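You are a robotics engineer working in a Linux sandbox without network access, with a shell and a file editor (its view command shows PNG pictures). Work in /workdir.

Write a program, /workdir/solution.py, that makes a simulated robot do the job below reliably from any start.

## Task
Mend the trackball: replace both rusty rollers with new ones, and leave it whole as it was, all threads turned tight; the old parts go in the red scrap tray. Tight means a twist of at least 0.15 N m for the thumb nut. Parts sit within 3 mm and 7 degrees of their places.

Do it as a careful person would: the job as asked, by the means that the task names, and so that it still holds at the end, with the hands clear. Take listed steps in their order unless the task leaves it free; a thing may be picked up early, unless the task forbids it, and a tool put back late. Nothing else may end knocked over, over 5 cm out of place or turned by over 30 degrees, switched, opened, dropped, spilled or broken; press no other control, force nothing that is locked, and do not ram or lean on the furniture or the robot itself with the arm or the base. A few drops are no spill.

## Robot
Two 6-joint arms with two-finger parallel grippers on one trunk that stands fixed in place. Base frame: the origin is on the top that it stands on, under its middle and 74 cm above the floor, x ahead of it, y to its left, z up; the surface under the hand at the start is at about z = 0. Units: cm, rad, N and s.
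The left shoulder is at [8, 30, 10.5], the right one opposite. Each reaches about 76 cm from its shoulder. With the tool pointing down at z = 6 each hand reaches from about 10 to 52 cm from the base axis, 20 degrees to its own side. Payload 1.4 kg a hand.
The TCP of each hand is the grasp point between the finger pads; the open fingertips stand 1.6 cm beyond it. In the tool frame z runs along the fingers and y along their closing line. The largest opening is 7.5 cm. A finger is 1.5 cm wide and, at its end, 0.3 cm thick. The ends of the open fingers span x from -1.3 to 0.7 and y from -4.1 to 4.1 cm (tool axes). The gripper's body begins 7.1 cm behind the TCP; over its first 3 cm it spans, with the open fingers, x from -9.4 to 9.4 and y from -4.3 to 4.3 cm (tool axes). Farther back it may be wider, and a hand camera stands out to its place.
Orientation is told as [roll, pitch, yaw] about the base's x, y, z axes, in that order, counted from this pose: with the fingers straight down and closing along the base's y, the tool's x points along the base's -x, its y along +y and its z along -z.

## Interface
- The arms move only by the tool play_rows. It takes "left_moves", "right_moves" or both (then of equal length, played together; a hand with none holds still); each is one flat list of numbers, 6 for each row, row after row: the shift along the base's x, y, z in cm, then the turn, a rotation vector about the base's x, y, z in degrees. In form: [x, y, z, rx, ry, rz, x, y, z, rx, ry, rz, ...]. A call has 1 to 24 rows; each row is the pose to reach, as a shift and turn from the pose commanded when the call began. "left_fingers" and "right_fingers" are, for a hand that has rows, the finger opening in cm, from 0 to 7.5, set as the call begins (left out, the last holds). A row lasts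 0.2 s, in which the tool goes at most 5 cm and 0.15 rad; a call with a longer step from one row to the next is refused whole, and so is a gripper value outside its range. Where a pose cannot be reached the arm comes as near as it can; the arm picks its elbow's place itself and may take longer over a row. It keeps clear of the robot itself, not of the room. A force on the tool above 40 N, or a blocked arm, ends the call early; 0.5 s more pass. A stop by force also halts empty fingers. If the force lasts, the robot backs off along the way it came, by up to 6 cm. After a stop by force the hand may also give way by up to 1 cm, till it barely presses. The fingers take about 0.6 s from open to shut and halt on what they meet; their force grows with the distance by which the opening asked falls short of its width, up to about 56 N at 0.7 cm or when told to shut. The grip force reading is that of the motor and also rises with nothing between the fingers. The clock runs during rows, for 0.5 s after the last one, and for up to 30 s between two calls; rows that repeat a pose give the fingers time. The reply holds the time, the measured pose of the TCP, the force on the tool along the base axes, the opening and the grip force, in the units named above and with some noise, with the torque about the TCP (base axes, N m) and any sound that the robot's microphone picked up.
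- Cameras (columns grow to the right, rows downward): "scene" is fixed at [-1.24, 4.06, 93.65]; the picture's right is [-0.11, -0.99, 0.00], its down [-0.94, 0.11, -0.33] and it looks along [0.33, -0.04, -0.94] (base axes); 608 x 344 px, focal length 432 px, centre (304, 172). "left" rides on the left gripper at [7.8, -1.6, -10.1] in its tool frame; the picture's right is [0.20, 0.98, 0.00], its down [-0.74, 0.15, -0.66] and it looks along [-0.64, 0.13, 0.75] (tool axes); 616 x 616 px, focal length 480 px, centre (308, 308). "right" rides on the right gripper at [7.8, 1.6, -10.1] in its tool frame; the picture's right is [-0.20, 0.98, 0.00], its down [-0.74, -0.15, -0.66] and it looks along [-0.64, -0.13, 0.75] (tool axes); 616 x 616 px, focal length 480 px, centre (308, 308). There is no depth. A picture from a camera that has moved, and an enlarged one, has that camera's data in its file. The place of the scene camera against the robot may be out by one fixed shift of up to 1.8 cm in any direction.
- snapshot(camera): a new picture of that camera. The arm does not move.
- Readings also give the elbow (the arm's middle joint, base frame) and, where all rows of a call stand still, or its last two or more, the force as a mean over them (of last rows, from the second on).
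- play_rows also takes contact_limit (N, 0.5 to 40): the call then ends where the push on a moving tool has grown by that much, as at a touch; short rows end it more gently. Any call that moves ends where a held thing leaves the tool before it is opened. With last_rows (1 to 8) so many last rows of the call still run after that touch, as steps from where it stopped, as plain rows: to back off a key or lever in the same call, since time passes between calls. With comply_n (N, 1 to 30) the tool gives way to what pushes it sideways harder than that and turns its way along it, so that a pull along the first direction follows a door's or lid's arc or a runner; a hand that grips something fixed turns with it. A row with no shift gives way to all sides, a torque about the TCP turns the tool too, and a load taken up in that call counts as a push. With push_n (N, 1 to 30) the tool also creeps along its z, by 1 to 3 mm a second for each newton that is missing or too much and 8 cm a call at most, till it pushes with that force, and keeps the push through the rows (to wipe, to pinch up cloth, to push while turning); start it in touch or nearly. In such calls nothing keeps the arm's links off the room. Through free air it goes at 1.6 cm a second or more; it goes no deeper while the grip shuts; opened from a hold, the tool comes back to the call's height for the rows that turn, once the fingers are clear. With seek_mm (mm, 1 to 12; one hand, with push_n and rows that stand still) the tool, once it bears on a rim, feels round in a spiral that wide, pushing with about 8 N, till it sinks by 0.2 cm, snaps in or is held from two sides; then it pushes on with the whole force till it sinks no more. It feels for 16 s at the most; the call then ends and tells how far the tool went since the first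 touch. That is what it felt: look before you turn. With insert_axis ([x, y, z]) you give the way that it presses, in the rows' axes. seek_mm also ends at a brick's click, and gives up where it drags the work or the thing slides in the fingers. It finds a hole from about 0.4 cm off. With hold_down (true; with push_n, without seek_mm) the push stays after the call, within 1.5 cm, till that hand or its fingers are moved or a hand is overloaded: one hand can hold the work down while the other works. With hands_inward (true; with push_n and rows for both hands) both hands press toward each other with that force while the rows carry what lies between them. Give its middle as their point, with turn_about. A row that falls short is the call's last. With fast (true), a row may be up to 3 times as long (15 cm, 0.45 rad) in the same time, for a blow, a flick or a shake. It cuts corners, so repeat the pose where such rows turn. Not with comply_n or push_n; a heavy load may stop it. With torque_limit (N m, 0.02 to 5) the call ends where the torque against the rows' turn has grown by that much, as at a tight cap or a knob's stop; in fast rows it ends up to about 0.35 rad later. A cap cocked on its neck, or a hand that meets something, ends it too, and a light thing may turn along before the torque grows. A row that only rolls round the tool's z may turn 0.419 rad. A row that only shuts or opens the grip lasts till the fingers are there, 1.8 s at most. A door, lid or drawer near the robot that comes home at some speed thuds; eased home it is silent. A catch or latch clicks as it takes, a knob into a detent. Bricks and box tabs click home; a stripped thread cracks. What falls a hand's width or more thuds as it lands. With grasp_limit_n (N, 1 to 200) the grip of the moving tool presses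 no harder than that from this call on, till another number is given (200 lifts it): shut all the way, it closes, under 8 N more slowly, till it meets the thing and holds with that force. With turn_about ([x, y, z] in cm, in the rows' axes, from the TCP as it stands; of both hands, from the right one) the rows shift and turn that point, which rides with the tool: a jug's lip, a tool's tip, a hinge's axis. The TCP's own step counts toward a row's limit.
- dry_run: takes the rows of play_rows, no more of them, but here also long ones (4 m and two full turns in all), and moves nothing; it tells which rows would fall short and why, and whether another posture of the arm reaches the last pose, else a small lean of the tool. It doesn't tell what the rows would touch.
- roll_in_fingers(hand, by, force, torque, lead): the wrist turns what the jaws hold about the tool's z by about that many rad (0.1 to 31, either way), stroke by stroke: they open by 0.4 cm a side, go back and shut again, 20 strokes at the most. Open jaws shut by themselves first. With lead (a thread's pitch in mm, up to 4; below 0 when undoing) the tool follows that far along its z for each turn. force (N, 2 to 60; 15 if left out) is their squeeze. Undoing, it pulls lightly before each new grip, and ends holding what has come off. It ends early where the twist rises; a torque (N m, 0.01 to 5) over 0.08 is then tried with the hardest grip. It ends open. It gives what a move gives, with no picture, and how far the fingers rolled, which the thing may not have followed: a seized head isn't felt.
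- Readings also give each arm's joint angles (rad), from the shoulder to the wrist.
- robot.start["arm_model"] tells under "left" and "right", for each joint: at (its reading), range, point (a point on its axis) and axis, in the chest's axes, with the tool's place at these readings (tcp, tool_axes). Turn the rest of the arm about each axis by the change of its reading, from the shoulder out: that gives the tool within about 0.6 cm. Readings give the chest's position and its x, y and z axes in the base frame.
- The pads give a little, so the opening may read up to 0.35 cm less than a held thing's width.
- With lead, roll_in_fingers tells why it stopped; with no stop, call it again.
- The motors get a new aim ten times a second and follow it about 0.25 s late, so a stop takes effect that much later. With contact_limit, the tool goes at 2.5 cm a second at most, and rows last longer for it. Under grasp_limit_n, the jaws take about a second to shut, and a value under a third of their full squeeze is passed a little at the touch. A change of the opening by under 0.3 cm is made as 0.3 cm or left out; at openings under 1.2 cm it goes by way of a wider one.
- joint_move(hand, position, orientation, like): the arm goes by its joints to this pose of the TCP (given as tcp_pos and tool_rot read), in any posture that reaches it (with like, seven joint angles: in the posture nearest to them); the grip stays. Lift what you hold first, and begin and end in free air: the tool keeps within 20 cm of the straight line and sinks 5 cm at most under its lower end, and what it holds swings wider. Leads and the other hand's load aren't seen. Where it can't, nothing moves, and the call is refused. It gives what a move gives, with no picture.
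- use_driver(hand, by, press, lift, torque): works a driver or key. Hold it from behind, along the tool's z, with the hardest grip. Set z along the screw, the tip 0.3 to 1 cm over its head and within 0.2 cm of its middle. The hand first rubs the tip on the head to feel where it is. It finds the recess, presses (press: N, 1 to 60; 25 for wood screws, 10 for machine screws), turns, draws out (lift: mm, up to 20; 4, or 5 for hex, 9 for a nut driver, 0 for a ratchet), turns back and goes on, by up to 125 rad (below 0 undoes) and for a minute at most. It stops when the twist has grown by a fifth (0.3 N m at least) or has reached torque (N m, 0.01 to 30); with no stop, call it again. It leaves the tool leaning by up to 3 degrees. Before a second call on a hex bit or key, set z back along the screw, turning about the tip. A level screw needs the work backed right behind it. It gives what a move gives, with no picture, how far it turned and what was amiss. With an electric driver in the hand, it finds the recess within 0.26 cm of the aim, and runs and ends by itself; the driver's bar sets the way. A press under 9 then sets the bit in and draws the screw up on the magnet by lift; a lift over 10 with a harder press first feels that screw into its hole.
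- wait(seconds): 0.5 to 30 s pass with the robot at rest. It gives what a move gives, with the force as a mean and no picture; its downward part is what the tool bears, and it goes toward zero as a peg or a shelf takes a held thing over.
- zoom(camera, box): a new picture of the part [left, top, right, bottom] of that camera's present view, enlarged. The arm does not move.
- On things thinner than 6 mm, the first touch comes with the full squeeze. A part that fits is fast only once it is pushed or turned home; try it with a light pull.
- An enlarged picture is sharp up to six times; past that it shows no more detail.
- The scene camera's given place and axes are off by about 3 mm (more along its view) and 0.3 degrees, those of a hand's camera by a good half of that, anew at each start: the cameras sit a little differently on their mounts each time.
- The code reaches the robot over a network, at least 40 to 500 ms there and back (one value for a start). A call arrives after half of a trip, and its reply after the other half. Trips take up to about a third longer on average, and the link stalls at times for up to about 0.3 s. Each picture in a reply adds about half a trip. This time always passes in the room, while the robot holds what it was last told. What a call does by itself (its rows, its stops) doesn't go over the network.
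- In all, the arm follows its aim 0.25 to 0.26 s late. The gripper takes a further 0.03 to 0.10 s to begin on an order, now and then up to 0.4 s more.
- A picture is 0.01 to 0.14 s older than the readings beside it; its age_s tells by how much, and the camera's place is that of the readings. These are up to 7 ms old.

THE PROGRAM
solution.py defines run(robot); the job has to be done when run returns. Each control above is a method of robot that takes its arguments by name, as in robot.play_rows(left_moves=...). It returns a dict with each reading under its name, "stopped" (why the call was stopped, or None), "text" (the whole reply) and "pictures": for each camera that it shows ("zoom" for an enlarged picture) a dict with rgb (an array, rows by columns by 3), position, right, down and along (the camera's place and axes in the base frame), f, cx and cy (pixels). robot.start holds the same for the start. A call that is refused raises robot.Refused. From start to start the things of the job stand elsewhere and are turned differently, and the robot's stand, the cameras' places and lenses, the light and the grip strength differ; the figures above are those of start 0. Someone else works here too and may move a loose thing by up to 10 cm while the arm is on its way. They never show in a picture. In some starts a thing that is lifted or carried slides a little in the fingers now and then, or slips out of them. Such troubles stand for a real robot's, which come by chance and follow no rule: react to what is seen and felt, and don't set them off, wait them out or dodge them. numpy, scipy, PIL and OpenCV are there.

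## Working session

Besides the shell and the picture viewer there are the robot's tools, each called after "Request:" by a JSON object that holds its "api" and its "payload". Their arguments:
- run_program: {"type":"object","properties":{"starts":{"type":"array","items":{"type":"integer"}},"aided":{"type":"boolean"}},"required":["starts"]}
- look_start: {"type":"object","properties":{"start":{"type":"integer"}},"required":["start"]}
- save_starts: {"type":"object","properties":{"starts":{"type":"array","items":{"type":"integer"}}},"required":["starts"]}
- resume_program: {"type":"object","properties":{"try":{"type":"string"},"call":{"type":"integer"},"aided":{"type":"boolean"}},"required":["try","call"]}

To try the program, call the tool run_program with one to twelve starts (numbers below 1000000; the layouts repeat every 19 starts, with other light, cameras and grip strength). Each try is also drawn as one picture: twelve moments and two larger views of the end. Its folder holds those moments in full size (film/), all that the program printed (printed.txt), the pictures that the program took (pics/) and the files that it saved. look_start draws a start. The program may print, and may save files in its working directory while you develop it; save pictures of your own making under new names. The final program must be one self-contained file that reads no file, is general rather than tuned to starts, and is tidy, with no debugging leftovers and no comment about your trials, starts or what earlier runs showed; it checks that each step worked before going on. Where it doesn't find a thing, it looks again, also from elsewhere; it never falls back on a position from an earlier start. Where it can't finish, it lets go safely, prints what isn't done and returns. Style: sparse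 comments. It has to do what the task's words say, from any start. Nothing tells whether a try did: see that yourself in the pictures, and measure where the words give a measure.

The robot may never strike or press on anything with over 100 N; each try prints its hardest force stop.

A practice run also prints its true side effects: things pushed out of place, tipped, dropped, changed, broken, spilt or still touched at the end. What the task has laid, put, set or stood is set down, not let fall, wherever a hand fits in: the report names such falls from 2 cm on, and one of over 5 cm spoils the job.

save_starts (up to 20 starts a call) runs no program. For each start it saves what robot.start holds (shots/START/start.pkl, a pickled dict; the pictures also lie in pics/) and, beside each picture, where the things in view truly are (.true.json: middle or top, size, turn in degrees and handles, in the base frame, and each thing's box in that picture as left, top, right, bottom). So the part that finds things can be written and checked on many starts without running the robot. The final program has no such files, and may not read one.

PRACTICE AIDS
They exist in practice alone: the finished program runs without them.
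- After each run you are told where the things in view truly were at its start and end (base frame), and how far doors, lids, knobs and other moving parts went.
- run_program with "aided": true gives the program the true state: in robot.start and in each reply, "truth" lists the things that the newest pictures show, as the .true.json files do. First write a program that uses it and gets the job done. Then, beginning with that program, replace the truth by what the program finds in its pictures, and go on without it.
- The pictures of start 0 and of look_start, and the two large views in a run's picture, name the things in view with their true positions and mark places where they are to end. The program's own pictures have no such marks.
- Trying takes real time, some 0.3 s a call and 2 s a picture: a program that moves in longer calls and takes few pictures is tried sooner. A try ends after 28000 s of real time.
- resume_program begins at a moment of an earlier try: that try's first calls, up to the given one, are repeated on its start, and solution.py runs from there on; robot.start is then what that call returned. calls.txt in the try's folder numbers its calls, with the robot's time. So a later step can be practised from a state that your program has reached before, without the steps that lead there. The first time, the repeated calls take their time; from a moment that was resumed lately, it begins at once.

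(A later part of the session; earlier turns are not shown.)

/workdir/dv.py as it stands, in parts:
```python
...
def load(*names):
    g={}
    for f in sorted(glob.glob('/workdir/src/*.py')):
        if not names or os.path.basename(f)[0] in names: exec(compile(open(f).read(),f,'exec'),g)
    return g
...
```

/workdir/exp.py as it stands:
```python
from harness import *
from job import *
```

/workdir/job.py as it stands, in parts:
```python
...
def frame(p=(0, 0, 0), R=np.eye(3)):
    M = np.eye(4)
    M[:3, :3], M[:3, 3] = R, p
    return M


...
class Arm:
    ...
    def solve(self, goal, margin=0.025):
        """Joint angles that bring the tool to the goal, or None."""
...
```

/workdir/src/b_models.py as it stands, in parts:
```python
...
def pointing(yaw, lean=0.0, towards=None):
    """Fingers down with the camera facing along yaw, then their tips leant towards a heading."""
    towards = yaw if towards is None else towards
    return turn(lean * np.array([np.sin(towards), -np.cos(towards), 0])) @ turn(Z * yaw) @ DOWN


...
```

View /workdir/v/a.png

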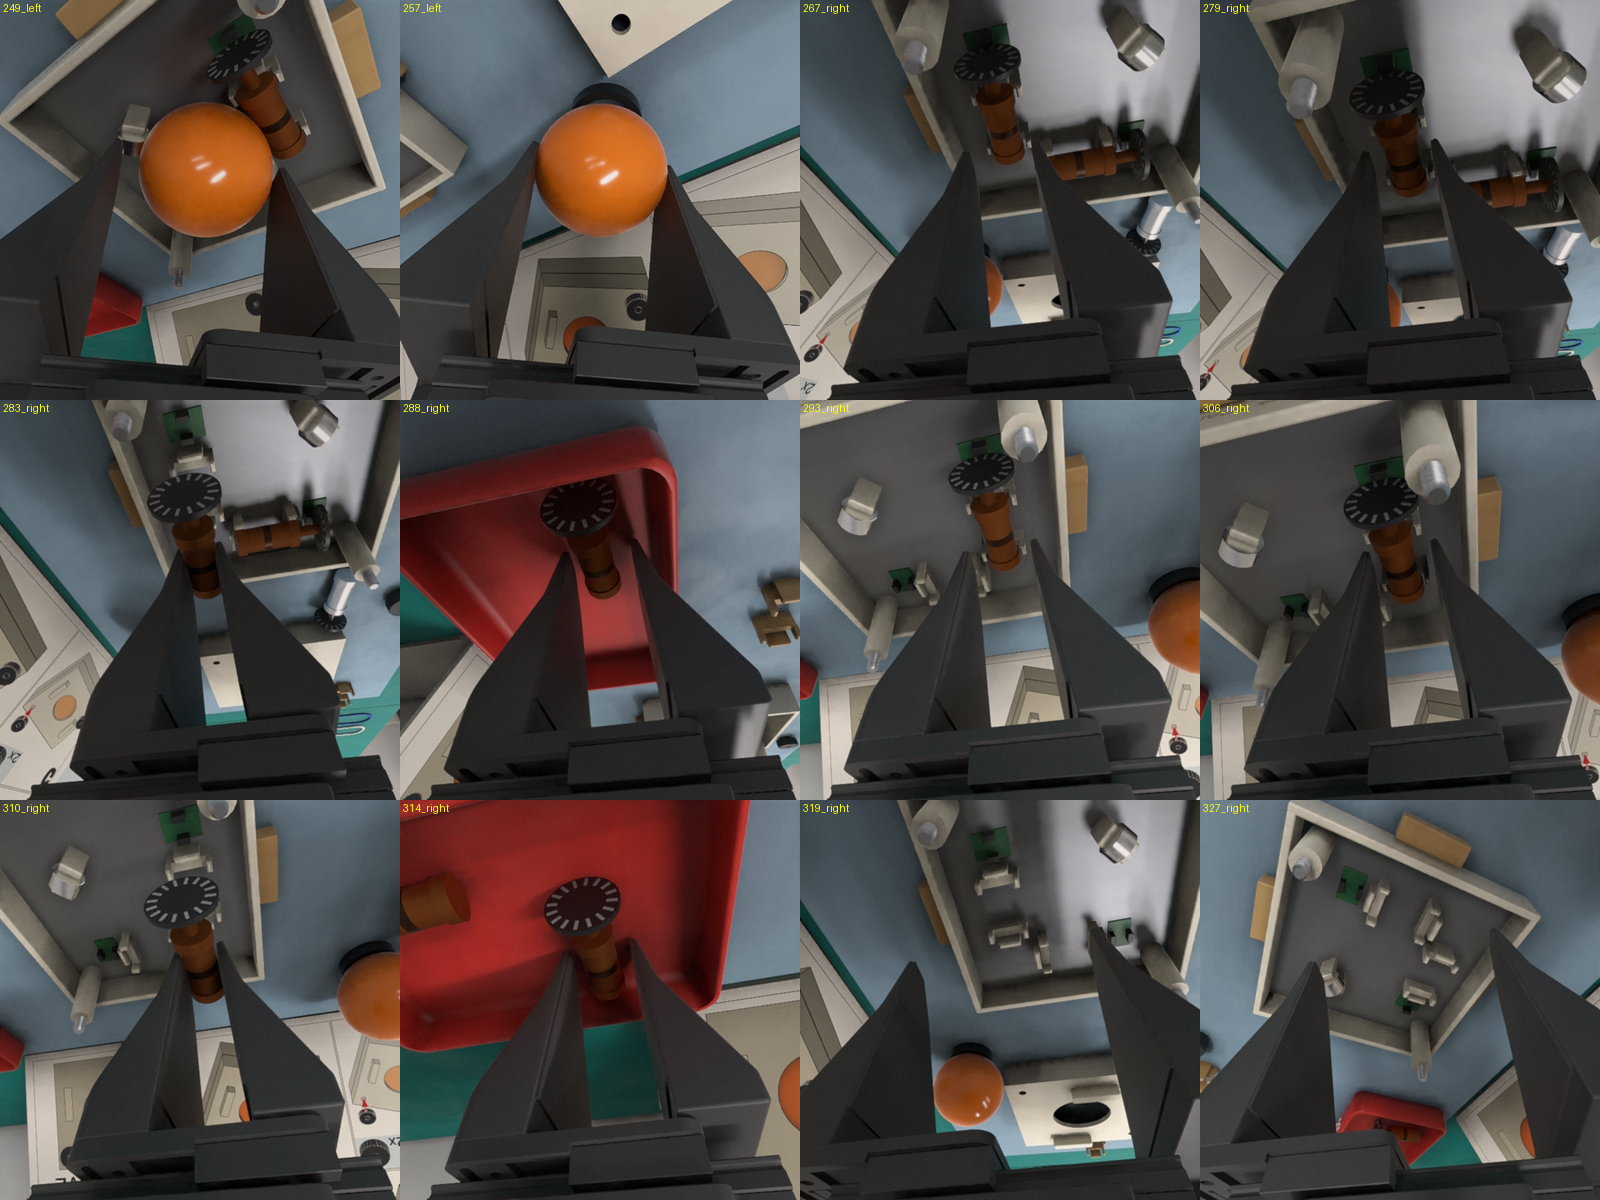

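```bash
cd /workdir; cat runs/010_start19/solution.py; grep -E "pull|nut|^[0-9]+ back" runs/007_start11/printed.txt | cut -c1-220 | sed -n '1,6p;12,30p'; python - <<'E'
import pickle,time,numpy as np,job
class R: start=pickle.load(open('/workdir/shots/3/start.pkl','rb'))
a=job.Arm(R,'right'); np.set_printoptions(precision=3,suppress=True)
print(a.points,a.axes,a.range,a.zero,a.home,sep='\n')
t=time.time()
for i in range(100): a.solve(job.frame((30,-5,5),job.pointing(i*.03)))
print((time.time()-t)*10,'ms')
E
```

```text
import sys; sys.path.insert(0,'/workdir')
from exp import *
def run(robot):
    t0=time.time(); R=REC[0]=Rec(robot)
    arms={h:Arm(R,h) for h in HANDS}
    out=[]
    for h,s in (('left',1),('right',-1)):
        a=arms[h]; a.find_mount(robot.start['pictures'][h])
        for k,(p,y) in enumerate((((26,16,15),40),((26,16,15),-20),((26,16,15),-80),((26,16,15),-140),((37,13,13),-90))):
            a.swing(a.upright(np.multiply(p,(1,s,1)),rad(y*s))); out.append(a.look())
        a.swing(a.upright((25,33*s,15),0))
    sc=View(R.snapshot(camera='scene')['pictures']['scene']); z=[]
    for x in (19,41):
        for y in (-24,0,24):
            uv=sc.project([(x+i*13,y+j*14,2) for i in(-1,1) for j in(-1,1)]); lo,hi=np.clip(uv.min(0),0,sc.size-20),np.clip(uv.max(0),20,sc.size)
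            z.append(View(R.zoom(camera='scene',box=[int(v) for v in np.r_[lo,hi]])['pictures']['zoom']))
    keep('survey',hand=out,scene=sc,tiles=z)
    print('wall',t0%1e4,time.time()%1e4,[tuple(v.size.tolist()) for v in z],[round(v.f/sc.f,1) for v in z],a.reply['left_elbow'])
  nut [-0.    0.   -0.02  0.   -0.    0.  ] 0.5537166159155236
0 back [-0.06  0.01 -0.04] turned [ 0.03  0.1   0.07  0.01 -0.01  0.01] F [2.5, -2.7, -0.1] T [0.0, -0.27, -0.08] w 2.22 g 55.2 23.6 13
1 back [0.02 0.09 0.02] turned [-0.06 -0.1   0.08 -0.   -0.    0.01] F [3.8, -4.2, 0.8] T [-0.05, -0.31, -0.1] w 2.33 g 32.1 29.8 25
2 back [ 0.11  0.02 -0.05] turned [-0.11 -0.15  0.02 -0.01  0.    0.  ] F [4.0, -4.6, 3.5] T [0.25, -0.04, -0.07] w 2.2 g 19.3 36.0 37
  nut [-0.    0.    0.16  0.   -0.    0.  ] 0.5657541416561953
3 back [ 0.12  0.11 -0.03] turned [-0.13 -0.19  0.08 -0.   -0.    0.  ] F [4.8, -3.1, 1.1] T [0.12, -0.05, -0.03] w 2.3 g 27.6 42.6 50
  pull at 0.4483358836108844 [-0.02  0.04  0.04  0.   -0.   -0.  ] F [2.2, -2.4, -0.8] T [0.07, 0.11, 0.02] w 2.2 g 18.2
  nut [-0.01  0.01  0.45  0.   -0.   -0.  ] 0.5661394106278315
8 back [0.16 0.09 0.13] turned [-0.08 -0.17  0.17 -0.01 -0.    0.01] F [4.0, -3.1, 0.1] T [-0.07, -0.26, -0.05] w 2.31 g 27.4 76.2 113
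  pull at 0.5053234798984297 [-0.03  0.05  0.01  0.    0.   -0.  ] F [0.4, -0.5, -0.5] T [-0.16, 0.0, -0.01] w 2.31 g 27.7
  nut [-0.01  0.01  0.52  0.   -0.   -0.  ] 0.5604960778842903
9 back [0.08 0.09 0.05] turned [-0.   -0.09  0.17 -0.   -0.    0.01] F [-6.3, 6.5, -0.2] T [0.01, -0.18, -0.07] w 2.3 g 27.7 82.9 126
  pull at 0.545354223548108 [-0.06 -0.06  0.09  0.   -0.   -0.  ] F [0.5, -0.1, -0.8] T [0.0, -0.06, -0.02] w 2.3 g 27.8
  nut [ 0.01 -0.    0.54  0.    0.    0.  ] 0.5767367673420623
10 back [0.09 0.03 0.02] turned [ 0.   -0.07  0.07 -0.    0.   -0.  ] F [-0.9, 0.9, 1.2] T [0.11, 0.07, -0.06] w 2.25 g 21.3 88.7 137
  pull at 0.5623493161550698 [-0.15  0.01  0.29  0.    0.   -0.  ] F [-2.1, 2.1, -2.9] T [-0.03, -0.01, -0.04] w 2.25 g 21.5
  nut [-0.    0.    0.56  0.   -0.   -0.  ] 0.5690906118171052
11 back [0.1  0.1  0.13] turned [ 0.07 -0.11  0.12  0.   -0.    0.01] F [-4.4, 4.8, -0.6] T [0.02, 0.06, -0.05] w 2.21 g 16.9 94.7 147
  pull at 0.5886227668283771 [-0.01  0.    0.2  -0.   -0.    0.  ] F [-2.7, 1.7, -0.4] T [-0.06, 0.01, 0.03] w 2.21 g 16.5
  nut [ 0.01 -0.01  0.57  0.   -0.    0.  ] 0.5865218653881686
12 back [0.04 0.02 0.05] turned [ 0.08 -0.13  0.09  0.   -0.    0.  ] F [-4.1, 3.6, -0.4] T [0.01, 0.09, -0.06] w 2.22 g 21.8 100.4 156
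  pull at 0.5973982020465088 [-0.07  0.09  0.35  0.    0.   -0.  ] F [-2.4, 1.5, -2.3] T [-0.04, -0.03, 0.0] w 2.22 g 21.4
  pull2 [-0.13  0.07  0.62  0.    0.   -0.  ] F [-3.5, 4.0, -1.7] T [-0.04, -0.03, 0.01] w 2.22 g 21.2
  nut [-0.01 -0.   -0.04  0.   -0.   -0.  ] 0.5984617599914017
0 back [-0.03 -0.05 -0.08] turned [-0.03 -0.05 -0.13 -0.01 -0.    0.01] F [8.1, 4.5, 3.4] T [0.02, 0.39, -0.05] w 2.17 g 54.9 133.9 195
[[  6.   -29.99   6.4 ]
 [  8.   -29.97  10.49]
 [ 19.35 -29.85  34.33]
 [ 44.49 -29.59  36.38]
 [ 48.31 -29.56  28.91]
 [ 44.29 -29.58  25.45]]
[[ 0.     0.     1.   ]
 [-0.01   1.     0.   ]
 [-0.01   1.     0.   ]
 [-0.01   1.     0.   ]
 [-1.    -0.01   0.018]
 [-0.018  0.006 -1.   ]]
[[-2.583  3.019]
 [-1.536  2.059]
 [ 0.035  3.054]
 [-1.536  1.536]
 [ 0.035  3.107]
 [-2.059  2.059]]
[0.01  0.445 1.285 1.43  1.564 0.009]
[[ -1.     -0.001  -0.018  39.65 ]
 [ -0.001   1.      0.006 -29.5  ]
 [  0.018   0.006  -1.     12.44 ]
 [  0.      0.      0.      1.   ]]
1.1167144775390625 ms
```

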